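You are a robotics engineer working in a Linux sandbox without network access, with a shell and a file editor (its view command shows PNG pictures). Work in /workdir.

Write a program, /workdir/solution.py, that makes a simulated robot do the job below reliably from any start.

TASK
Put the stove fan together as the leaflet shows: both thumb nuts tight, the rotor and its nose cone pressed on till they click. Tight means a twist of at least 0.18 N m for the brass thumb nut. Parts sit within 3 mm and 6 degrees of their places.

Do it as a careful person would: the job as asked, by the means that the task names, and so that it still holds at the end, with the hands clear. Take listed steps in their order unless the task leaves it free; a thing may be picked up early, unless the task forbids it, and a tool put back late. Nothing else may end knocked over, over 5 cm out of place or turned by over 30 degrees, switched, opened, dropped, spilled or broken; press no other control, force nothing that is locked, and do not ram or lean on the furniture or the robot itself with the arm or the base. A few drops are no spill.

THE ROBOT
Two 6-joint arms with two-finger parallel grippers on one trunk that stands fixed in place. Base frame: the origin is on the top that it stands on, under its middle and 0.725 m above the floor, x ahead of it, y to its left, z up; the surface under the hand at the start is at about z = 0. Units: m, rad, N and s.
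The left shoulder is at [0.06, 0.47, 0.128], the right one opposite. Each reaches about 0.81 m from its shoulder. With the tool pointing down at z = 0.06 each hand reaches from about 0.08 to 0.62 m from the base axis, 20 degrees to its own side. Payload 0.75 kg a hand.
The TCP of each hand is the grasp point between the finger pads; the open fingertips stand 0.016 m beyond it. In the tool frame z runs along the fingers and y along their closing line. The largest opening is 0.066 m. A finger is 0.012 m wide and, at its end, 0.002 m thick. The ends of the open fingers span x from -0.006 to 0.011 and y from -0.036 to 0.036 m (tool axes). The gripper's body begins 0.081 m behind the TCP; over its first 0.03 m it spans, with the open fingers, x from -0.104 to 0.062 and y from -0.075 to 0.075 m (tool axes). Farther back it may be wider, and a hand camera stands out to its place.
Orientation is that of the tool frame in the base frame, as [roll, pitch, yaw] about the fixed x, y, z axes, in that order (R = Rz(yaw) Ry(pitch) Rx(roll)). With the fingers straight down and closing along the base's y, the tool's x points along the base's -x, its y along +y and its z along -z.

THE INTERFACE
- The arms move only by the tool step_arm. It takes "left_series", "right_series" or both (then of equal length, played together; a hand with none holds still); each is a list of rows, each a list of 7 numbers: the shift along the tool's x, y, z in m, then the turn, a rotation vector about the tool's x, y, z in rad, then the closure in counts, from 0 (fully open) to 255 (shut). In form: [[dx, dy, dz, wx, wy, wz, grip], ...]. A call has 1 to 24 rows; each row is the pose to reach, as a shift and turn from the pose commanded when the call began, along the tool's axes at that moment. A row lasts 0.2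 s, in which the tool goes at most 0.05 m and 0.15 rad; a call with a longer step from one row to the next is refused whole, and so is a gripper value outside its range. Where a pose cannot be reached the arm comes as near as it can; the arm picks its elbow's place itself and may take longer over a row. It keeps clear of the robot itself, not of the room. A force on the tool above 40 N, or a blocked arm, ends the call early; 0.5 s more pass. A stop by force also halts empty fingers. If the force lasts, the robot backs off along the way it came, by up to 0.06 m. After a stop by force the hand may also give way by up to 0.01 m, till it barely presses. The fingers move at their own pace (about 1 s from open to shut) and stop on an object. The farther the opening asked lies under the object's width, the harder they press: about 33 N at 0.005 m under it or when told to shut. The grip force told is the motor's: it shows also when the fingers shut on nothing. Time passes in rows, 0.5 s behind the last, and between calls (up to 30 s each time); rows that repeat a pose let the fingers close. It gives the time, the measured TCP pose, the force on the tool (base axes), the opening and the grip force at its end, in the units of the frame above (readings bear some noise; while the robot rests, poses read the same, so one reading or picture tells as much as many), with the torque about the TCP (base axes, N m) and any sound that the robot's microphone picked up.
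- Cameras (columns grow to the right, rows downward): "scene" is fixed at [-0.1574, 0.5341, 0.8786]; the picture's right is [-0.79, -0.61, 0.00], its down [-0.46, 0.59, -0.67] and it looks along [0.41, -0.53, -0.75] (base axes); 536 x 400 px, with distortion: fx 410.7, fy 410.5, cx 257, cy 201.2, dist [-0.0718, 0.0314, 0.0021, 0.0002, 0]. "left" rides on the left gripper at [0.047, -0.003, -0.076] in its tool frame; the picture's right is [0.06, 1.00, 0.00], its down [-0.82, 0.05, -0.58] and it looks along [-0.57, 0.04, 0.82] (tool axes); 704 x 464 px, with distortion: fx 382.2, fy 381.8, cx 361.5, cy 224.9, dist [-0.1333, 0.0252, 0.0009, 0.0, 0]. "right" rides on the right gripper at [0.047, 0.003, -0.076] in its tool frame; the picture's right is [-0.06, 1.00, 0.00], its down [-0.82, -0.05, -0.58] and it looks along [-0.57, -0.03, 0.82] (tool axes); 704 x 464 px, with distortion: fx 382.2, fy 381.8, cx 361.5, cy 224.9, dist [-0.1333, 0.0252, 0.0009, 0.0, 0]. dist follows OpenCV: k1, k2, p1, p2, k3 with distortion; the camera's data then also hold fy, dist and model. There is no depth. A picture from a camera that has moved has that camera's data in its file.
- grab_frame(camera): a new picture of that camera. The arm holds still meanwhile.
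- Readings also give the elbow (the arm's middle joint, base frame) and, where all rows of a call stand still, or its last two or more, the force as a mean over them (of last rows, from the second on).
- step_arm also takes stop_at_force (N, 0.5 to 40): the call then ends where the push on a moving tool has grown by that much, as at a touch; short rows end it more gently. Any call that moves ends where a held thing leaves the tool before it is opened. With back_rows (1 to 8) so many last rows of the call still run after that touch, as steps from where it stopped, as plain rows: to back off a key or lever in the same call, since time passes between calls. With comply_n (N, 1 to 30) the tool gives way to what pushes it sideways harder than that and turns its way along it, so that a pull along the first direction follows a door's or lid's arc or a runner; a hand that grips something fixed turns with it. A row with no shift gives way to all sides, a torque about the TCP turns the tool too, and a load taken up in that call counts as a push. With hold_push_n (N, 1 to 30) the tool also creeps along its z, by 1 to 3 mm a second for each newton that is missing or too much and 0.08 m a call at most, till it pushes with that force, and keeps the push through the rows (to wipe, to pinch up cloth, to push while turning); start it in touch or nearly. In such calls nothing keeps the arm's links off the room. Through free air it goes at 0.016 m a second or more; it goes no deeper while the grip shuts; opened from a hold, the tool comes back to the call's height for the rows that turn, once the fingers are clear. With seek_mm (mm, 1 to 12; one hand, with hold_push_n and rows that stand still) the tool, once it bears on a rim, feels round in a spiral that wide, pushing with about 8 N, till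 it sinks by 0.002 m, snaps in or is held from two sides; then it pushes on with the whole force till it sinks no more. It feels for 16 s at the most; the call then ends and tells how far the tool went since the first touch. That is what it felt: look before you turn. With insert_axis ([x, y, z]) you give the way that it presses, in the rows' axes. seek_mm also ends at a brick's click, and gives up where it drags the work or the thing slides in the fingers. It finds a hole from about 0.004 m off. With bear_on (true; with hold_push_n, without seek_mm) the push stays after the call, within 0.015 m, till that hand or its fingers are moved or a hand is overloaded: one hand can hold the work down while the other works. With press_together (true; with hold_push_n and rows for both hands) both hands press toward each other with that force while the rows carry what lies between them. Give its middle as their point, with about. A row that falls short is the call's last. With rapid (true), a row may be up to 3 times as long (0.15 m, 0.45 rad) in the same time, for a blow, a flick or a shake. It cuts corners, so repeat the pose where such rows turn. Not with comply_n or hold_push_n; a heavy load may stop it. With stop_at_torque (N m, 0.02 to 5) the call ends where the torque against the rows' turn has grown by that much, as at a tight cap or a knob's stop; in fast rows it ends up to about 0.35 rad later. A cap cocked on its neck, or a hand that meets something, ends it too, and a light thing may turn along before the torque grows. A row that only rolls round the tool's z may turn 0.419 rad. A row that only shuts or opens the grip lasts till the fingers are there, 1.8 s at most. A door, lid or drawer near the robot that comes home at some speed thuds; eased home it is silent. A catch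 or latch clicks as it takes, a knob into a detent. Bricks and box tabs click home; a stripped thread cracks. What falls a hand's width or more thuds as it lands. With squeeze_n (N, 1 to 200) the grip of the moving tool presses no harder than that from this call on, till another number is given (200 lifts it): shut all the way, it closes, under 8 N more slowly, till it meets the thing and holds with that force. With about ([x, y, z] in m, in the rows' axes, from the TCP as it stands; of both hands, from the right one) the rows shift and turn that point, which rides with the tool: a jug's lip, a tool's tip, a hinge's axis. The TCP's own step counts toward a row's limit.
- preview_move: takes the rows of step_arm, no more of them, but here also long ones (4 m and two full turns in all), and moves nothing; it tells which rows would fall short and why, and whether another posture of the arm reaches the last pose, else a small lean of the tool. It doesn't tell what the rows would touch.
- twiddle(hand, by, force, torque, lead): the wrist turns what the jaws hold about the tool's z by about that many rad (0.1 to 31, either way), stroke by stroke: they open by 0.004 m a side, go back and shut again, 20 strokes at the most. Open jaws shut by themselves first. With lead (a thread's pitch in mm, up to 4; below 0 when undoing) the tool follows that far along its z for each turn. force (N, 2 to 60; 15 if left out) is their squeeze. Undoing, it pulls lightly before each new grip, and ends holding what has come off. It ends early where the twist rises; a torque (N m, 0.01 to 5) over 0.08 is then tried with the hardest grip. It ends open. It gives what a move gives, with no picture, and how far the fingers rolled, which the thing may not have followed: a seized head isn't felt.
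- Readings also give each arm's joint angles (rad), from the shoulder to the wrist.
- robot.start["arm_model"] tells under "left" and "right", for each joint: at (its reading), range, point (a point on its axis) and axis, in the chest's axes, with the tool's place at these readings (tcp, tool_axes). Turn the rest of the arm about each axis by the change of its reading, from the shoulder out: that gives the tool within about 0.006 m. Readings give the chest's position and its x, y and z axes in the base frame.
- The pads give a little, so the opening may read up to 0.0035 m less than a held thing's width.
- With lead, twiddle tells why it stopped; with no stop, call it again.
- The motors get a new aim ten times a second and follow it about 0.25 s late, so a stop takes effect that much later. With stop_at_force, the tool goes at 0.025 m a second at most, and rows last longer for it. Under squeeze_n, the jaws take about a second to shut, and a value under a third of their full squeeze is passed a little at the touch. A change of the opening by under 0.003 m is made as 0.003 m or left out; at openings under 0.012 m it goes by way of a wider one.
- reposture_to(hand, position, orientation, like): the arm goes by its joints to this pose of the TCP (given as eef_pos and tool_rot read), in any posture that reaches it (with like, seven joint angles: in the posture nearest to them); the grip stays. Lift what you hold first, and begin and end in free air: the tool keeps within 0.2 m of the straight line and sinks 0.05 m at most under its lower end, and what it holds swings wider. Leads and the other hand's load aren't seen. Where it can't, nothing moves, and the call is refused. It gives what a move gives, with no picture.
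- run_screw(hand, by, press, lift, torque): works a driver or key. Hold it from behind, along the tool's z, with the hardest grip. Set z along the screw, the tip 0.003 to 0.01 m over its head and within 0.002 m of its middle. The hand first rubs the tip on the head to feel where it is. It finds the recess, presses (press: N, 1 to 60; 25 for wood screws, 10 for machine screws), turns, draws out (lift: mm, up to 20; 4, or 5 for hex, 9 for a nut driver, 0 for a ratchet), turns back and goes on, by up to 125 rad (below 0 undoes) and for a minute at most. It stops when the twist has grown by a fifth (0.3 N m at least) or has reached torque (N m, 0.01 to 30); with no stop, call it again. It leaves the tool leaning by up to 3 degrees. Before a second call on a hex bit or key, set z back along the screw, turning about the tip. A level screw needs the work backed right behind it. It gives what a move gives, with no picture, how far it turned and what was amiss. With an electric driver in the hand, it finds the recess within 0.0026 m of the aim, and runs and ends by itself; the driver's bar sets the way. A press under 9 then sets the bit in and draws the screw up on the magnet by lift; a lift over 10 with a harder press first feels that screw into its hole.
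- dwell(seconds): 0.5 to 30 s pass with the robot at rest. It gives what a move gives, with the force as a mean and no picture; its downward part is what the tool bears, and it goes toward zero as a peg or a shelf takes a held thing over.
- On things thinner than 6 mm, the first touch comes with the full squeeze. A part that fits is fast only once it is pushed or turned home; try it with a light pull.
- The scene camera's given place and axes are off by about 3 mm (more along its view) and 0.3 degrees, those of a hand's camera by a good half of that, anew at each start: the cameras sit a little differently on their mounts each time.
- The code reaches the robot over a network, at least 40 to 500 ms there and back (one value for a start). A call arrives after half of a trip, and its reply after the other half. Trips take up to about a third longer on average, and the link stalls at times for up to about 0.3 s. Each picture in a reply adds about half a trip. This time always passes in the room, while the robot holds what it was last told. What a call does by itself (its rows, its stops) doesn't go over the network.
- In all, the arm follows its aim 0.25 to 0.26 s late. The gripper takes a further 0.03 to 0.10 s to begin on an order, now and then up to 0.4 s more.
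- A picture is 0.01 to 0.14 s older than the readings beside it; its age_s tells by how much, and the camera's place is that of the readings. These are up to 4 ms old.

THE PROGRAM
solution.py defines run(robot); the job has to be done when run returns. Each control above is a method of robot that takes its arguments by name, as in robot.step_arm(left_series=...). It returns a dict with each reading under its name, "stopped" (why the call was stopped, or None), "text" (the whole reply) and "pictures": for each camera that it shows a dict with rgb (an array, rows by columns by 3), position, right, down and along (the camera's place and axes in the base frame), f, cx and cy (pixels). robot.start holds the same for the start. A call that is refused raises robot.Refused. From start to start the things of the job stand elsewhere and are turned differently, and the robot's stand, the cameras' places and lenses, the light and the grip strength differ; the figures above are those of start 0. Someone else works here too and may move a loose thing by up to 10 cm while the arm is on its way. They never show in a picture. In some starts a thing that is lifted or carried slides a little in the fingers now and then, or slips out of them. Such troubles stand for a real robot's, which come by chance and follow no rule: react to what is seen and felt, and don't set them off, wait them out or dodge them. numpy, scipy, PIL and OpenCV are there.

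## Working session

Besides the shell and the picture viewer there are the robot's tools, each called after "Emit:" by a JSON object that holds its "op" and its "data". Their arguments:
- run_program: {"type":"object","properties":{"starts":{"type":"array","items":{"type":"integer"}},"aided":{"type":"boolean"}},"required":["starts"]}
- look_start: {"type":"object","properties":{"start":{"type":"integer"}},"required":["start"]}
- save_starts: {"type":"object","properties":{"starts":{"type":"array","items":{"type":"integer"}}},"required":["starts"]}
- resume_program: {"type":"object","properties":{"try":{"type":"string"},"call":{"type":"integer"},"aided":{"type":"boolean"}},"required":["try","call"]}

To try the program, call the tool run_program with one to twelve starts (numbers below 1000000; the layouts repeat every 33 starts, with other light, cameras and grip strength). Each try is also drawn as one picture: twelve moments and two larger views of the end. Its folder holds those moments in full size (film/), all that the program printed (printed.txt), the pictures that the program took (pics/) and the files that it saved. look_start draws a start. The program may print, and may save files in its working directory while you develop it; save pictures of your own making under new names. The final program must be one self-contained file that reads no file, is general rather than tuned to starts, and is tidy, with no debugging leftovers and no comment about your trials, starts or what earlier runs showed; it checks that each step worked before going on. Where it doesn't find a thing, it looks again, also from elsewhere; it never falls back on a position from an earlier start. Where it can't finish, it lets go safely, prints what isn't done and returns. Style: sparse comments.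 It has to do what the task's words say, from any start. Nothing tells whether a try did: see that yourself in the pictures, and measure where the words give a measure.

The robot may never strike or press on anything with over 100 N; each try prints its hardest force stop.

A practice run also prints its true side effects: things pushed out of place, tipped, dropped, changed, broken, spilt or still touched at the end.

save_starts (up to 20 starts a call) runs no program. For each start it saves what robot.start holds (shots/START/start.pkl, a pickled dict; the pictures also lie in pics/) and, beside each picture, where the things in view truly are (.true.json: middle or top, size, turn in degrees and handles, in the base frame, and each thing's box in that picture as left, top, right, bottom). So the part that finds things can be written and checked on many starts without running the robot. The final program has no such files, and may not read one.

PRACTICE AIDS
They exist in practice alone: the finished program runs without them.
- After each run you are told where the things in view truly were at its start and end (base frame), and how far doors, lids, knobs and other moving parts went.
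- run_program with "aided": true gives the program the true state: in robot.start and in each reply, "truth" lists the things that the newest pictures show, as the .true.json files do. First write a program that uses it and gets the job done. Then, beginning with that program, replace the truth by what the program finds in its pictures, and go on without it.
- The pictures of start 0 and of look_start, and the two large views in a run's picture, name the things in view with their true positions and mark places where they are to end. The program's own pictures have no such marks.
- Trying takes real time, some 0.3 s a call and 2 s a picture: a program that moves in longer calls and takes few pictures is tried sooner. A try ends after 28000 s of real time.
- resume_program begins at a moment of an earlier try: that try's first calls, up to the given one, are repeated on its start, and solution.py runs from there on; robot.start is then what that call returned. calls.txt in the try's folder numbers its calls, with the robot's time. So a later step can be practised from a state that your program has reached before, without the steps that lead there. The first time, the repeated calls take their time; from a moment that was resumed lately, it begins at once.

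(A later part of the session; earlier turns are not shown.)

Emit:
{"op": "run_program", "data": {"starts": [66,70,36,43,55,56,59]}}

```text
start 66: the program ran to its end; ended at 1749 s after 1062 calls; force stops 0; side effects: none; picture: runs/034_start66/film.png
truly, at the start (base frame, m): stove fan stand middle [0.282, 0.061, 0.087], turned 88.0 degrees; thermoelectric tile middle [0.249, 0.35, 0.016], turned -110.0 degrees; finned heat sink middle [0.15, -0.118, 0.028], turned -118.0 degrees; fan motor middle [0.364, 0.198, 0.014], turned -104.0 degrees; motor strap middle [0.062, 0.198, 0.009], turned 134.0 degrees; steel spacer middle [0.332, 0.386, 0.007], turned -125.0 degrees; steel spacer middle [0.363, 0.0, 0.007], turned 90.0 degrees; brass thumb nut middle [0.385, -0.422, 0.008], turned -171.0 degrees; brass thumb nut middle [0.3, -0.44, 0.008], turned -34.0 degrees; three-vaned rotor middle [0.379, -0.207, 0.016], turned 120.0 degrees; nose cone middle [0.405, -0.354, 0.01], turned 176.0 degrees; tile rest middle [0.249, 0.35, 0.007], turned -110.0 degrees
truly, at the end (base frame, m): stove fan stand middle [0.18, -0.005, 0.087], turned -3.0 degrees; thermoelectric tile middle [0.18, -0.005, 0.11], turned -94.0 degrees; finned heat sink middle [0.18, -0.006, 0.14], turned 177.0 degrees; fan motor middle [0.18, -0.019, 0.147], turned -3.0 degrees; motor strap middle [0.18, -0.006, 0.155], turned 177.0 degrees; steel spacer middle [0.216, -0.008, 0.157], turned -161.0 degrees; steel spacer middle [0.144, -0.004, 0.157], turned 60.0 degrees; brass thumb nut middle [0.144, -0.004, 0.172], turned -110.0 degrees; brass thumb nut middle [0.216, -0.007, 0.172], turned -13.0 degrees; three-vaned rotor middle [0.191, -0.05, 0.143], turned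 173.0 degrees; nose cone middle [0.177, -0.069, 0.146], turned -3.0 degrees; tile rest middle [0.249, 0.349, 0.007], turned -110.0 degrees; fountain cover middle [0.245, -0.62, 0.013], turned -90.0 degrees; new fountain filter middle [0.06, -0.7, 0.014], turned -90.0 degrees
END [] [('rotor', True), ('cone', True)]

start 70: the program ran to its end; ended at 1934 s after 1153 calls; force stops 0; side effects: none; picture: runs/034_start70/film.png
truly, at the start (base frame, m): stove fan stand middle [0.489, -0.157, 0.087], turned 102.0 degrees; thermoelectric tile middle [0.203, 0.324, 0.016], turned -111.0 degrees; finned heat sink middle [0.152, 0.023, 0.028], turned -4.0 degrees; fan motor middle [0.34, 0.189, 0.014], turned -114.0 degrees; motor strap middle [0.354, 0.317, 0.009], turned -117.0 degrees; steel spacer middle [0.363, -0.11, 0.007], turned 78.0 degrees; steel spacer middle [0.346, -0.281, 0.007], turned -81.0 degrees; brass thumb nut middle [0.32, -0.219, 0.008], turned 78.0 degrees; brass thumb nut middle [0.264, -0.013, 0.008], turned 169.0 degrees; three-vaned rotor middle [0.248, -0.348, 0.016], turned 177.0 degrees; nose cone middle [0.289, -0.12, 0.01], turned 13.0 degrees; leaflet middle [0.569, 0.182, 0.118], turned -94.0 degrees; tile rest middle [0.203, 0.324, 0.007], turned -111.0 degrees; fountain cover middle [0.245, -0.62, 0.013], turned -90.0 degrees
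truly, at the end (base frame, m): stove fan stand middle [0.192, -0.013, 0.087], turned -4.0 degrees; thermoelectric tile middle [0.192, -0.014, 0.11], turned -94.0 degrees; finned heat sink middle [0.192, -0.014, 0.14], turned -4.0 degrees; fan motor middle [0.191, -0.027, 0.147], turned -5.0 degrees; motor strap middle [0.192, -0.014, 0.155], turned 176.0 degrees; steel spacer middle [0.228, -0.016, 0.157], turned 17.0 degrees; steel spacer middle [0.157, -0.011, 0.157], turned -119.0 degrees; brass thumb nut middle [0.228, -0.015, 0.172], turned 54.0 degrees; brass thumb nut middle [0.156, -0.011, 0.172], turned -135.0 degrees; three-vaned rotor middle [0.184, -0.057, 0.158], turned -5.0 degrees; fountain cover middle [0.245, -0.62, 0.013], turned -90.0 degrees; tile rest middle [0.203, 0.324, 0.007], turned -111.0 degrees
END [] [('rotor', True), ('cone', True)]

start 36: the program ran to its end; ended at 2147 s after 1138 calls; force stops 0; side effects: none; picture: runs/034_start36/film.png
truly, at the start (base frame, m): stove fan stand middle [0.206, -0.263, 0.087], turned -13.0 degrees; thermoelectric tile middle [0.189, 0.21, 0.016], turned -66.0 degrees; finned heat sink middle [0.253, 0.027, 0.028], turned -171.0 degrees; fan motor middle [0.279, 0.104, 0.014], turned -119.0 degrees; motor strap middle [0.378, 0.125, 0.009], turned -87.0 degrees; steel spacer middle [0.376, 0.269, 0.007], turned 64.0 degrees; steel spacer middle [0.43, -0.056, 0.007], turned -54.0 degrees; brass thumb nut middle [0.192, -0.369, 0.008], turned -73.0 degrees; brass thumb nut middle [0.339, -0.102, 0.008], turned 121.0 degrees; three-vaned rotor middle [0.473, -0.325, 0.016], turned -91.0 degrees; nose cone middle [0.282, -0.172, 0.01], turned 120.0 degrees; tile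 rest middle [0.189, 0.21, 0.007], turned -66.0 degrees; leaflet middle [0.569, 0.18, 0.118], turned -90.0 degrees
truly, at the end (base frame, m): stove fan stand middle [0.181, -0.016, 0.087], turned -5.0 degrees; thermoelectric tile middle [0.181, -0.016, 0.11], turned -95.0 degrees; finned heat sink middle [0.181, -0.017, 0.14], turned 175.0 degrees; fan motor middle [0.18, -0.03, 0.147], turned -5.0 degrees; motor strap middle [0.181, -0.017, 0.155], turned 175.0 degrees; steel spacer middle [0.217, -0.02, 0.157], turned 90.0 degrees; steel spacer middle [0.145, -0.014, 0.157], turned -121.0 degrees; brass thumb nut middle [0.145, -0.013, 0.172], turned -40.0 degrees; brass thumb nut middle [0.217, -0.019, 0.172], turned 63.0 degrees; three-vaned rotor middle [0.169, -0.059, 0.137], turned 176.0 degrees; fountain cover middle [0.245, -0.62, 0.013], turned -90.0 degrees; tile rest middle [0.189, 0.21, 0.007], turned -66.0 degrees
Trouble while fitting the tile: the tile is cocked in its pocket
END [] [('rotor', True), ('cone', True)]

start 43: the program ran to its end; ended at 2152 s after 1307 calls; force stops 0; side effects: none; picture: runs/034_start43/film.png
truly, at the start (base frame, m): stove fan stand middle [0.213, 0.116, 0.087], turned 28.0 degrees; thermoelectric tile middle [0.172, 0.29, 0.016], turned -93.0 degrees; finned heat sink middle [0.186, -0.115, 0.028], turned -90.0 degrees; fan motor middle [0.368, 0.163, 0.014], turned -109.0 degrees; motor strap middle [0.381, -0.006, 0.009], turned -97.0 degrees; steel spacer middle [0.269, -0.092, 0.007], turned -166.0 degrees; brass thumb nut middle [0.256, -0.146, 0.008], turned 55.0 degrees; brass thumb nut middle [0.414, -0.26, 0.008], turned 146.0 degrees; three-vaned rotor middle [0.471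, -0.388, 0.016], turned -39.0 degrees; nose cone middle [0.48, -0.235, 0.01], turned 143.0 degrees; leaflet middle [0.572, 0.091, 0.118], turned -90.0 degrees; tile rest middle [0.172, 0.29, 0.007], turned -93.0 degrees
truly, at the end (base frame, m): stove fan stand middle [0.186, -0.015, 0.087], turned -4.0 degrees; thermoelectric tile middle [0.187, -0.015, 0.11], turned -94.0 degrees; finned heat sink middle [0.186, -0.016, 0.14], turned 176.0 degrees; fan motor middle [0.185, -0.029, 0.147], turned -5.0 degrees; motor strap middle [0.187, -0.014, 0.155], turned 176.0 degrees; steel spacer middle [0.151, -0.012, 0.157], turned 131.0 degrees; steel spacer middle [0.222, -0.017, 0.157], turned 98.0 degrees; brass thumb nut middle [0.15, -0.012, 0.172], turned -153.0 degrees; brass thumb nut middle [0.222, -0.017, 0.172], turned -8.0 degrees; three-vaned rotor middle [0.173, -0.057, 0.137], turned 176.0 degrees; nose cone middle [0.181, -0.078, 0.146], turned -4.0 degrees; fountain cover middle [0.245, -0.67, 0.013], turned -90.0 degrees; tile rest middle [0.172, 0.29, 0.007], turned -93.0 degrees; new fountain filter middle [0.06, -0.75, 0.014], turned -90.0 degrees
Trouble while fitting the tile: the tile is cocked in its pocket
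Trouble while running a thumb nut down: the nut slipped out of the fingers
END [] [('rotor', True), ('cone', True)]

start 55: the program ran to its end; ended at 2502 s after 1253 calls; force stops 0; side effects: none; picture: runs/034_start55/film.png
truly, at the start (base frame, m): stove fan stand middle [0.26, -0.02, 0.087], turned -90.0 degrees; thermoelectric tile middle [0.167, 0.229, 0.016], turned -96.0 degrees; finned heat sink middle [0.264, 0.15, 0.028], turned -102.0 degrees; fan motor middle [0.369, 0.234, 0.014], turned -114.0 degrees; motor strap middle [0.135, 0.055, 0.009], turned 91.0 degrees; steel spacer middle [0.378, -0.091, 0.007], turned 171.0 degrees; steel spacer middle [0.365, 0.019, 0.007], turned 105.0 degrees; brass thumb nut middle [0.176, -0.142, 0.008], turned 16.0 degrees; brass thumb nut middle [0.487, -0.082, 0.008], turned -97.0 degrees; three-vaned rotor middle [0.267, -0.34, 0.016], turned -80.0 degrees; nose cone middle [0.186, -0.081, 0.01], turned -90.0 degrees; tile rest middle [0.167, 0.229, 0.007], turned -96.0 degrees; leaflet middle [0.551, 0.178, 0.118], turned -93.0 degrees
truly, at the end (base frame, m): stove fan stand middle [0.186, -0.011, 0.087], turned -6.0 degrees; thermoelectric tile middle [0.187, -0.012, 0.11], turned -96.0 degrees; finned heat sink middle [0.186, -0.012, 0.14], turned 174.0 degrees; fan motor middle [0.184, -0.025, 0.147], turned -6.0 degrees; motor strap middle [0.186, -0.012, 0.155], turned -6.0 degrees; steel spacer middle [0.222, -0.015, 0.157], turned 105.0 degrees; steel spacer middle [0.151, -0.008, 0.157], turned 126.0 degrees; brass thumb nut middle [0.222, -0.015, 0.172], turned 82.0 degrees; brass thumb nut middle [0.151, -0.008, 0.172], turned -102.0 degrees; three-vaned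 rotor middle [0.173, -0.054, 0.137], turned 175.0 degrees; nose cone middle [0.179, -0.074, 0.146], turned 173.0 degrees; fountain cover middle [0.245, -0.62, 0.013], turned -90.0 degrees; tile rest middle [0.167, 0.229, 0.007], turned -96.0 degrees
Trouble while fitting the motor: the motor is cocked in its pocket
Trouble while fitting the motor: the right arm cannot reach its goal
END [] [('rotor', True), ('cone', True)]

start 56: the program ran to its end; ended at 2314 s after 1068 calls; force stops 0; side effects: none; picture: runs/034_start56/film.png
truly, at the start (base frame, m): stove fan stand middle [0.203, -0.036, 0.087], turned 124.0 degrees; thermoelectric tile middle [0.264, 0.348, 0.016], turned -105.0 degrees; finned heat sink middle [0.185, 0.102, 0.028], turned -162.0 degrees; fan motor middle [0.379, 0.135, 0.014], turned -53.0 degrees; motor strap middle [0.372, 0.026, 0.009], turned -52.0 degrees; steel spacer middle [0.265, 0.281, 0.007], turned -34.0 degrees; steel spacer middle [0.177, -0.239, 0.007], turned -42.0 degrees; brass thumb nut middle [0.356, -0.074, 0.008], turned -75.0 degrees; brass thumb nut middle [0.146, -0.355, 0.008], turned -88.0 degrees; three-vaned rotor middle [0.509, -0.216, 0.016], turned -121.0 degrees; nose cone middle [0.242, -0.162, 0.01], turned -112.0 degrees; fountain cover middle [0.245, -0.62, 0.013], turned -90.0 degrees; leaflet middle [0.569, 0.237, 0.118], turned -94.0 degrees; tile rest middle [0.264, 0.348, 0.007], turned -105.0 degrees
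truly, at the end (base frame, m): stove fan stand middle [0.174, -0.007, 0.087], turned -6.0 degrees; thermoelectric tile middle [0.175, -0.007, 0.11], turned -96.0 degrees; finned heat sink middle [0.175, -0.007, 0.14], turned 174.0 degrees; fan motor middle [0.173, -0.021, 0.147], turned -6.0 degrees; motor strap middle [0.175, -0.006, 0.155], turned 174.0 degrees; steel spacer middle [0.139, -0.004, 0.157], turned 51.0 degrees; steel spacer middle [0.21, -0.01, 0.157], turned -116.0 degrees; brass thumb nut middle [0.21, -0.01, 0.172], turned -41.0 degrees; brass thumb nut middle [0.139, -0.003, 0.172], turned 108.0 degrees; three-vaned rotor middle [0.166, -0.05, 0.158], turned -6.0 degrees; nose cone middle [0.168, -0.07, 0.146], turned 174.0 degrees; tile rest middle [0.264, 0.348, 0.007], turned -105.0 degrees; fountain cover middle [0.245, -0.62, 0.013], turned -90.0 degrees; leaflet middle [0.569, 0.237, 0.118], turned -94.0 degrees
END [] [('rotor', True), ('cone', True)]

start 59: the program ran to its end; ended at 2172 s after 1402 calls; force stops 0; side effects: none; picture: runs/034_start59/film.png
truly, at the start (base frame, m): stove fan stand middle [0.156, -0.074, 0.087], turned -121.0 degrees; thermoelectric tile middle [0.253, 0.306, 0.016], turned -88.0 degrees; finned heat sink middle [0.137, 0.2, 0.028], turned -75.0 degrees; fan motor middle [0.368, 0.217, 0.014], turned -91.0 degrees; motor strap middle [0.385, 0.441, 0.009], turned 70.0 degrees; steel spacer middle [0.237, 0.379, 0.007], turned -113.0 degrees; steel spacer middle [0.198, 0.088, 0.007], turned -179.0 degrees; brass thumb nut middle [0.382, -0.11, 0.008], turned 6.0 degrees; brass thumb nut middle [0.412, -0.362, 0.008], turned 93.0 degrees; three-vaned rotor middle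 [0.363, -0.225, 0.016], turned 17.0 degrees; tile rest middle [0.253, 0.306, 0.007], turned -88.0 degrees; leaflet middle [0.558, 0.166, 0.118], turned -93.0 degrees
truly, at the end (base frame, m): stove fan stand middle [0.191, -0.009, 0.087], turned -4.0 degrees; thermoelectric tile middle [0.191, -0.009, 0.11], turned -94.0 degrees; finned heat sink middle [0.192, -0.01, 0.14], turned -4.0 degrees; fan motor middle [0.191, -0.023, 0.147], turned -4.0 degrees; motor strap middle [0.192, -0.009, 0.155], turned -4.0 degrees; steel spacer middle [0.155, -0.007, 0.157], turned -62.0 degrees; steel spacer middle [0.227, -0.011, 0.157], turned 117.0 degrees; brass thumb nut middle [0.155, -0.006, 0.172], turned -154.0 degrees; brass thumb nut middle [0.227, -0.011, 0.172], turned 157.0 degrees; three-vaned rotor middle [0.2, -0.053, 0.141], turned 174.0 degrees; nose cone middle [0.188, -0.072, 0.146], turned 180.0 degrees; fountain cover middle [0.245, -0.62, 0.013], turned -90.0 degrees; tile rest middle [0.252, 0.306, 0.007], turned -88.0 degrees
Trouble while fitting the tile: the tile is cocked in its pocket
Trouble while running a thumb nut down: the nut slipped out of the fingers
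Trouble while pressing the cone on: the cone is not where it was
END [] [('rotor', True), ('cone', True)]
```

```bash
cd /workdir/runs; for r in 034_start*; do echo "== $r"; grep -n -e "^lies" -e "^in tile" -e "^in motor" -e "^result tile" -e "^result motor" -e "^seated tile" -e "^seated motor" -e ^Trouble $r/log.txt | cut -c1-150; done; cat /workdir/src/tail_dev.py
```

```text
== 034_start36
133:Trouble while fitting the tile: the tile is cocked in its pocket
== 034_start43
159:Trouble while fitting the tile: the tile is cocked in its pocket
452:Trouble while running a thumb nut down: the nut slipped out of the fingers
== 034_start55
224:Trouble while fitting the motor: the motor is cocked in its pocket
238:Trouble while fitting the motor: the right arm cannot reach its goal
== 034_start56
== 034_start59
120:Trouble while fitting the tile: the tile is cocked in its pocket
505:Trouble while running a thumb nut down: the nut slipped out of the fingers
961:Trouble while pressing the cone on: the cone is not where it was
== 034_start66
== 034_start70

import pickle, os, time, traceback, sys
np.set_printoptions(precision=1,suppress=True,linewidth=220)
class Rec:
    def __init__(s,robot): s.r=robot; s.n=0; s.start=robot.start; s.Refused=robot.Refused; s.truth=robot.start.get('truth'); s.seen=set()
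    def __getattr__(s,name):
        f=getattr(s.r,name)
        def g(**kw):
            s.n+=1
            try: r=f(**kw)
            except s.Refused as e: print(s.n,'REFUSED',name,e); s.n-=1; raise
            if r.get('truth'): s.truth=r['truth']
            if name!='grab_frame':
                for l in r['text'].split('\n'):
                    if l and not l.startswith(('time_s','left_','right_','chest','left joints','right joints','stops so far')): print('   [%d] %s'%(s.n,l[:300]))
            return r
        return g
REC=None; NPIC=[0]
def draw(view,items):
    im=cv2.resize(((view.rgb[...,::-1]/255.)**0.75*255).astype(np.uint8),None,fx=2,fy=2,interpolation=cv2.INTER_CUBIC)
    for k,(sh,T) in enumerate(items):
        for u in view.outline(sh,T,[o for o in items if o[1] is not T])[1]: cv2.circle(im,tuple(np.rint((u*2+.5)*16).astype(int)),12,[(0,255,0),(0,0,255),(255,128,0),(255,0,255),(0,255,255)][k%5],-1,cv2.LINE_AA,4)
    return np.ascontiguousarray(im[::-1,::-1])
def DBG(tag,*a):
    if tag=='view': a[0].rgb=a[1]['rgb']; return
    n=REC.n
    if tag in('study','hold'):
        job,view=a[:2]; arm=view.arm; back=inv(arm.eye())
        items=[(t.shape,back@t.T) for t in job.things if t.kind!='leaflet' and norm((back@t.T)[:3,3])<0.45 and (back@t.T)[2,3]>0.02]
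        if tag=='hold': items=[(arm.held.shape,a[3])]+items; print(n,'hold',arm.held.kind,'%.2f'%a[4],untwist(arm.lens()@a[3]@inv(arm.hold))*1e3,'w %.1f'%(arm.width*1e3))
        else:
            if arm.held: items=[(arm.held.shape,inv(arm.lens())@arm.hold)]+items
            print(n,'look',arm.name,' '.join('%s %.2f'%(t.kind,s) for t,s in a[2].items() if s))
        os.makedirs('dbg',exist_ok=True); cv2.imwrite('dbg/%04d.jpg'%n,draw(view,items))
        pickle.dump(dict(tag=tag,q=view.q,width=arm.width,arm=arm.name,lens=arm.lens(),eye=arm.eye(),things=[(t.kind,t.T,t.mounted) for t in job.things],held=arm.held and arm.held.kind,hold=arm.hold,found=a[3] if tag=='hold' else None),open('dbg/%04d.pkl'%n,'wb'))
    elif tag=='cross':
        job,view,arm,found,score,change=a; back=inv(view.arm.eye())
        items=[(arm.held.shape,found),(finger_shape(round(arm.width/MM)),back@arm.tool())]+[(t.shape,back@t.T) for t in job.fan]
        cv2.imwrite('dbg/%04d.jpg'%n,draw(view,items)); print(n,'cross %.2f'%score,change*1e3)
    elif tag=='lag':
        arm=a[0]
        if arm.command is not None:
            W=np.r_[arm.reply[arm.name+'_force'],arm.reply[arm.name+'_ft_torque']]
            open('lag.txt','a').write(' '.join(map(str,[n,arm.side,*arm.q,*arm.command,*(arm.command-arm.aim(arm.q,0)),*(-W@arm.point_jacobian(arm.q,np.zeros(3))),*W,*gravity(arm.q,arm.load)]))+'\n')
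    elif tag=='survey':
        out=[dict(pic=dict(rgb=v.rgb,f=v.f[0],fy=v.f[1],cx=v.c[0],cy=v.c[1],dist=v.k),q=v.q,width=0.066,arm=v.arm.name,mount=v.arm.mount) for v in a[0]]
        pickle.dump((REC.start,out),open('survey%d.pkl'%n,'wb'))
    elif tag=='cand': print('   cand',a[0],(a[1][:2,3]*1e3).round(),'%.2f'%a[2])
    elif tag=='step':
        job=a[0]; job.view=None
        for arm in job.arms: arm.robot=None; arm.reply={key:v for key,v in arm.reply.items() if key!='pictures'}
        pickle.dump((job,0,REC.n),open('ck%04d.pkl'%n,'wb'))
        for arm in job.arms: arm.robot=REC
        print('=====',a[1],'call',n,flush=True)
    elif tag=='trouble':
        print('   at',' < '.join('%s:%d'%(f.name,f.lineno) for f in traceback.extract_tb(a[0].__traceback__)[::-1][:6]),type(a[0]).__name__)
    elif tag=='aimed':
        job,arm,T=a; print(n,'aimed',untwist(inv(T)@arm.tool()@arm.hold)*1e3)
    else: print('  ' if tag in('settle','lower') else '',n,tag,*[np.round(np.asarray(x)*1e3,1) if isinstance(x,(np.ndarray,float)) else x for x in a])
def run(robot):
    global REC
    REC=Rec(robot); sys.modules[__name__]=sys.modules.get(__name__) or type(sys)(__name__); sys.modules[__name__].__dict__.update(globals())
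    if RESUME:
        job,first,REC.n=pickle.load(open(RESUME,'rb'))
        for arm in job.arms: arm.robot=REC
        for t in job.belief.members:
            if isinstance(t,Thing): t.shape=SHAPES[t.kind]
    else: job=Job(REC)
    out=sys.stdout; sys.stdout=open('log.txt','w',buffering=1)
    try:
        job.work(); job.leave(); job.tangled=False
        left=list(dict.fromkeys(name for name,*_ in job.steps())); print('END',left[:2],[(t.kind,t.clicked) for t in job.things if t.kind in AXLES])
    finally:
        sys.stdout=out
    print(''.join(l[:110].rstrip()+'\n' for l in open('log.txt') if l.startswith(('Trouble','END')))[-500:])
```

```bash
cd /workdir/runs; for r in 034_start*; do echo "== $r"; grep -e " lies" -e " in tile" -e " in motor" -e " result tile" -e " result motor" -e " seated tile" -e " seated motor" -e ^Trouble $r/log.txt | cut -c1-150; done
```

```text
== 034_start36
 197 in tile [-0.3  0.5 -0.1  3.1 -0.6  0.8]
 197 seated tile [-0.3  0.5  1.   3.1 -0.6  0.8]
 203 lies [66.2 53.7 60.2 76.8 49.9]
Trouble while fitting the tile: the tile is cocked in its pocket
 248 in tile [ 0.1 -0.1 -1.6  3.4 -1.5  0.2]
 248 seated tile [ 0.1 -0.1 -0.5  3.4 -1.5  0.2]
 254 lies [75.9 53.1 50.9 53.5 64.9]
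 256 result tile [-0.   0.1  0.1 -8.7 -4.3 -1.4]
 364 in motor [-0.3 -1.2 -3.5 -9.  -1.  -4.4]
 364 seated motor [-0.3 -1.2 -0.  -9.  -1.  -4.4]
 370 lies [72.8 48.1 43.7 59.5 44.5]
 372 result motor [ -0.6   0.1  -0.1   6.6  27.2 -16.3]
== 034_start43
 183 in tile [-0.8 -0.9  0.2  2.3  9.8  0.2]
 203 in tile [  0.3  -0.6  -0.5 -47.3  -2.8  -4.8]
 203 seated tile [  0.3  -0.6   0.6 -47.3  -2.8  -4.8]
 209 lies [55.8 80.9 62.  48.2 44.1]
Trouble while fitting the tile: the tile is cocked in its pocket
 262 in tile [ 0.   0.1 -1.4  2.2  2.4 -1.7]
 262 seated tile [ 0.   0.1 -0.3  2.2  2.4 -1.7]
 268 lies [80.2 44.9 59.6 38.1 55.8]
 270 result tile [  0.3  -0.1  -0.1 -15.5  13.4  -0.3]
 360 in motor [  0.3   0.8   1.9 -22.   -0.2  -3.8]
 378 in motor [ 1.  -1.2 -2.9 10.3 -0.4 -1. ]
 378 seated motor [ 1.  -1.2  0.6 10.3 -0.4 -1. ]
 384 lies [75.7 48.7 41.2 52.9 42. ]
 386 result motor [  0.9  -0.3   0.1   6.6 -21.7   5.1]
Trouble while running a thumb nut down: the nut slipped out of the fingers
== 034_start55
 185 in tile [-0.1 -0.2 -1.2  2.6 -8.3 -0.8]
 185 seated tile [-0.1 -0.2 -0.1  2.6 -8.3 -0.8]
 191 lies [80.9 47.5 63.4 53.9 68.3]
 193 result tile [-0.5 -0.1 -0.   2.2 -4.7 -1.9]
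 318 in motor [  0.1   1.4  -2.2 121.5  -1.4  -3.1]
 318 seated motor [  0.1   1.4   1.3 121.5  -1.4  -3.1]
 324 lies [47.9 38.  39.6 72.2 37.7]
Trouble while fitting the motor: the motor is cocked in its pocket
Trouble while fitting the motor: the right arm cannot reach its goal
 416 in motor [-0.  -0.9  1.5 -1.5  1.3 -4.8]
 440 in motor [  0.4  -0.2   1.3 -17.9   1.9   3.8]
 450 in motor [ -0.3  -0.7   1.3 -15.4   0.    3.7]
 465 in motor [ 0.3 -0.9  1.9  8.8  0.3 -4.5]
 484 in motor [  0.   -1.2  -3.4 -39.8   1.   -1.1]
 484 seated motor [  0.   -1.2   0.1 -39.8   1.   -1.1]
 490 lies [83.  46.6 28.6 45.5 30.4]
 492 result motor [ 0.1 -0.4 -0.  -0.9 -6.2 17.6]
== 034_start56
 167 in tile [-0.2 -0.3 -1.5  0.3 -0.3 -2. ]
 167 seated tile [-0.2 -0.3 -0.4  0.3 -0.3 -2. ]
 173 lies [78.3 51.4 58.8 51.8 69.8]
 175 result tile [-0.5 -0.3  0.1 -4.5 -5.1 -3.8]
 271 in motor [ -0.2  -0.2  -3.3 -31.3  -0.1   1.1]
 271 seated motor [ -0.2  -0.2   0.2 -31.3  -0.1   1.1]
 277 lies [71.2 46.8 40.5 45.5 41.4]
 279 result motor [  0.8   0.8   0.    1.  -26.4  -3.1]
== 034_start59
 164 in tile [ -0.3  -1.4  -0.7 -48.    6.3   0.2]
 164 seated tile [ -0.3  -1.4   0.4 -48.    6.3   0.2]
 170 lies [58.3 78.8 61.8 53.2 53.8]
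Trouble while fitting the tile: the tile is cocked in its pocket
 217 in tile [ 2.  -0.5  4.2 -2.1 -7.3 -6. ]
 231 in tile [ 0.1  1.   0.7  0.1 -4.8 -0.7]
 239 in tile [ 0.4  0.1  0.4 -0.4  1.2  1. ]
 249 in tile [-1.   1.4  0.8  5.4  5.8 -2.7]
 263 in tile [-0.1  0.7  0.7  5.3  3.  -0.7]
 283 in tile [-0.6  0.6  0.3  2.3  4.9 -0.9]
 297 in tile [ 0.2  0.5  0.2  3.8  3.3 -2.2]
 311 in tile [-0.4  0.1 -1.4 -1.4  7.3  0.4]
 311 seated tile [-0.4  0.1 -0.3 -1.4  7.3  0.4]
 317 lies [57.5 33.  30.5 34.7 54.7]
 319 result tile [-0.6 -0.  -0.2 -0.4 12.4 -0.3]
 419 in motor [  0.9  -0.8  -3.4 -25.4  -2.1   1.3]
 419 seated motor [  0.9  -0.8   0.1 -25.4  -2.1   1.3]
 425 lies [80.9 50.5 42.7 59.1 43.8]
 427 result motor [  0.2  -0.9   0.2 -18.3   3.4 -21.4]
Trouble while running a thumb nut down: the nut slipped out of the fingers
Trouble while pressing the cone on: the cone is not where it was
== 034_start66
 162 in tile [ 0.4 -0.4  0.3 -2.  -0.3  2.4]
 171 in tile [ 0.6  0.1  0.3 -4.9 -5.4  2.7]
 181 in tile [ 0.9  0.1  0.2 -0.7 -6.2 -2.8]
 192 in tile [-0.5  0.2 -1.5  1.3 -5.1 -2.7]
 192 seated tile [-0.5  0.2 -0.4  1.3 -5.1 -2.7]
 198 lies [79.6 48.4 51.5 43.5 47.4]
 200 result tile [-0.7  0.3  0.1 -5.9 -1.  -0.8]
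 307 in motor [-0.2 -0.5  1.2 -5.3 -5.1  1.3]
 327 in motor [  0.1  -0.7  -3.8 -13.1  -2.3   0.5]
 327 seated motor [  0.1  -0.7  -0.3 -13.1  -2.3   0.5]
 333 lies [76.9 53.2 44.5 51.8 41.7]
 335 result motor [ 0.1  0.2 -0.1  9.8 -5.8 -6. ]
== 034_start70
 185 in tile [ 0.1 -0.5  0.2 -5.1  1.  -2.3]
 194 in tile [-0.5 -0.4 -1.7  1.7 -4.7 -0.9]
 194 seated tile [-0.5 -0.4 -0.6  1.7 -4.7 -0.9]
 200 lies [76.2 50.9 52.6 50.1 66.9]
 202 result tile [ -0.7  -0.2   0.1 -10.7  -9.6  -4. ]
 292 in motor [ 0.3  1.   1.6 13.  -3.8  2.9]
 306 in motor [  0.7  -2.    1.3 -27.2  -2.1  -0.1]
 323 in motor [-0.1  0.8  0.3 72.1 -1.4  0.3]
 342 in motor [ 0.1 -1.3  1.6 -2.7 -0.6  5.7]
 365 in motor [  0.5  -1.6  -3.5 -17.9   0.8  -0.2]
 365 seated motor [  0.5  -1.6  -0.  -17.9   0.8  -0.2]
 371 lies [68.  45.8 36.1 55.6 41. ]
 373 result motor [ 0.7  0.7 -0.3  9.5 -8.   7.1]
```

```bash
cd /workdir/runs; sed -n 222,262p 034_start55/log.txt | cut -c1-200; echo; sed -n 950,985p 034_start59/log.txt | cut -c1-200
```

```text
324 look right stand 0.70 tile 0.90 sink 0.75 motor 0.59 spacer 0.83
 324 lies [47.9 38.  39.6 72.2 37.7]
Trouble while fitting the motor: the motor is cocked in its pocket
   at fit_part:1771 < work:2119 Failed
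===== getting the hands clear call 324
===== fitting the motor call 328
336 look right stand 0.74 sink 0.76 motor 0.70 strap 0.77 spacer 0.87
339 look right stand 0.80 sink 0.79 motor 0.58 strap 0.76 spacer 0.87
343 look right stand 0.80 motor 0.66 sink 0.81 strap 0.77 spacer 0.89
345 look right stand 0.79 motor 0.63 sink 0.81 strap 0.76 spacer 0.88
   347 settle [ 1.2 -0.1  0.   4.7 -1.7 -2.6] [ -2.2 -17.    5.5  -0.3  -7.1   0.4] 6.7
   347 lower 6.6 0.0
   348 lower 2.3 4.9
   349 lower -1.2 2.5
 350 grip motor 27.0 [   5.9    0.6   -0.9    0.5 -191.6   -3.4]
351 hold motor 0.78 [ -1.   -0.4   1.9  -2.1 -15.5   7.4] w 27.0
Trouble while fitting the motor: the right arm cannot reach its goal
   at travel:1265 < bring:1718 < fit_part:1760 < work:2119 Failed
===== getting the hands clear call 353
===== putting the motor back call 355
356 hold motor 0.78 [-0.  -0.1  0.1 -1.8 -0.9  0.8] w 27.0
362 hold motor 0.73 [-0.   0.2  0.1  0.2 -1.9  1.5] w 27.0
   363 lower 11.4 0.0
   364 lower 6.6 -1.0
   365 lower 2.2 -0.4
   366 lower 1.9 5.7
   367 lower 1.9 12.2
373 look right stand 0.76 motor 0.68 cone 0.65
===== fitting the motor call 373
378 look right stand 0.75 sink 0.76 strap 0.74 spacer 0.84 spacer 0.86
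381 look right stand 0.79 sink 0.79 strap 0.77 spacer 0.86
387 look right stand 0.76 motor 0.64 strap 0.81 cone 0.67
389 look right stand 0.75 motor 0.64 strap 0.81 cone 0.66
   391 settle [ 0.6  0.8 -0.  -4.  -0.4 -1. ] [ -1.  -23.4  -6.3  -1.3   5.3   0.8] 8.3
   391 lower 8.3 0.0
   392 lower -2.0 -4.4
   393 settle [ 0.4 -0.4 -0.  -5.2 -0.1  1.1] [ -0.9 -20.1  -2.5  -1.1   5.7  -1.2] 6.5
   393 lower 6.5 0.0
   394 lower 0.3 1.2
 395 grip motor 27.0 [ 0.4  0.3  0.3  2.5 -0.3  3.8]
396 hold motor 0.65 [-1.1  0.   1.3 -1.5 -4.8  1.1] w 27.0

1216 hold rotor 0.29 [-0.5  0.2  0.3 -9.2 -9.4  2.9] w 22.3
1216 look right stand 0.66 strap 0.73 nut 0.83 spacer 0.64
 1216 gap rotor [-0.6  1.  -2.3]
 1216 clicked True -2.3
1221 look right stand 0.59 rotor 0.36 tile 0.91 sink 0.71 strap 0.77 nut 0.84 spacer 0.76 spacer 0.91
 1221 pressed [ 0.5 -0.7 -0.7]
===== pressing the cone on call 1221
 1221 move cone right (0.25, -0.25, 0.45, -0.45) [ 203.6 -407.5] [ 250. -390.]
1228 look right cone 0.96
1230 look right cone 0.01
1231 look right cone 0.01
Trouble while pressing the cone on: the cone is not where it was
   at confirm:1303 < pick:1363 < move:1557 < shift_aside:1576 < press_on:2036 < work:2119 Lost
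===== getting the hands clear call 1231
===== finding the cone call 1235
   cand cone [ 194. -340.] 0.66
   cand cone [107. 378.] 0.28
   cand cone [ 216. -559.] 0.35
   cand cone [284. 325.] 0.26
   cand cone [241.  18.] 0.27
   cand cone on its side [ 194. -339.] 0.51
   cand cone on its side [ 194. -340.] 0.49
   cand cone on its side [ 195. -339.] 0.52
   cand cone on its side [ 194. -339.] 0.51
   cand cone on its side [ 215. -555.] 0.45
   cand cone aslant [ 196. -341.] 0.40
   cand cone aslant [ 194. -340.] 0.47
   cand cone aslant [ 195. -339.] 0.45
   cand cone aslant [ 194. -340.] 0.39
   cand cone aslant [ 196. -342.] 0.41
   cand cone on its nose [ 195. -340.] 0.48
   cand cone on its nose [ 194. -341.] 0.39
   cand cone on its nose [ 195. -340.] 0.46
   cand cone on its nose [ 194. -340.] 0.43
   cand cone on its nose [101. 335.] 0.25
   cand cone upside down [ 197. -340.] 0.41
```

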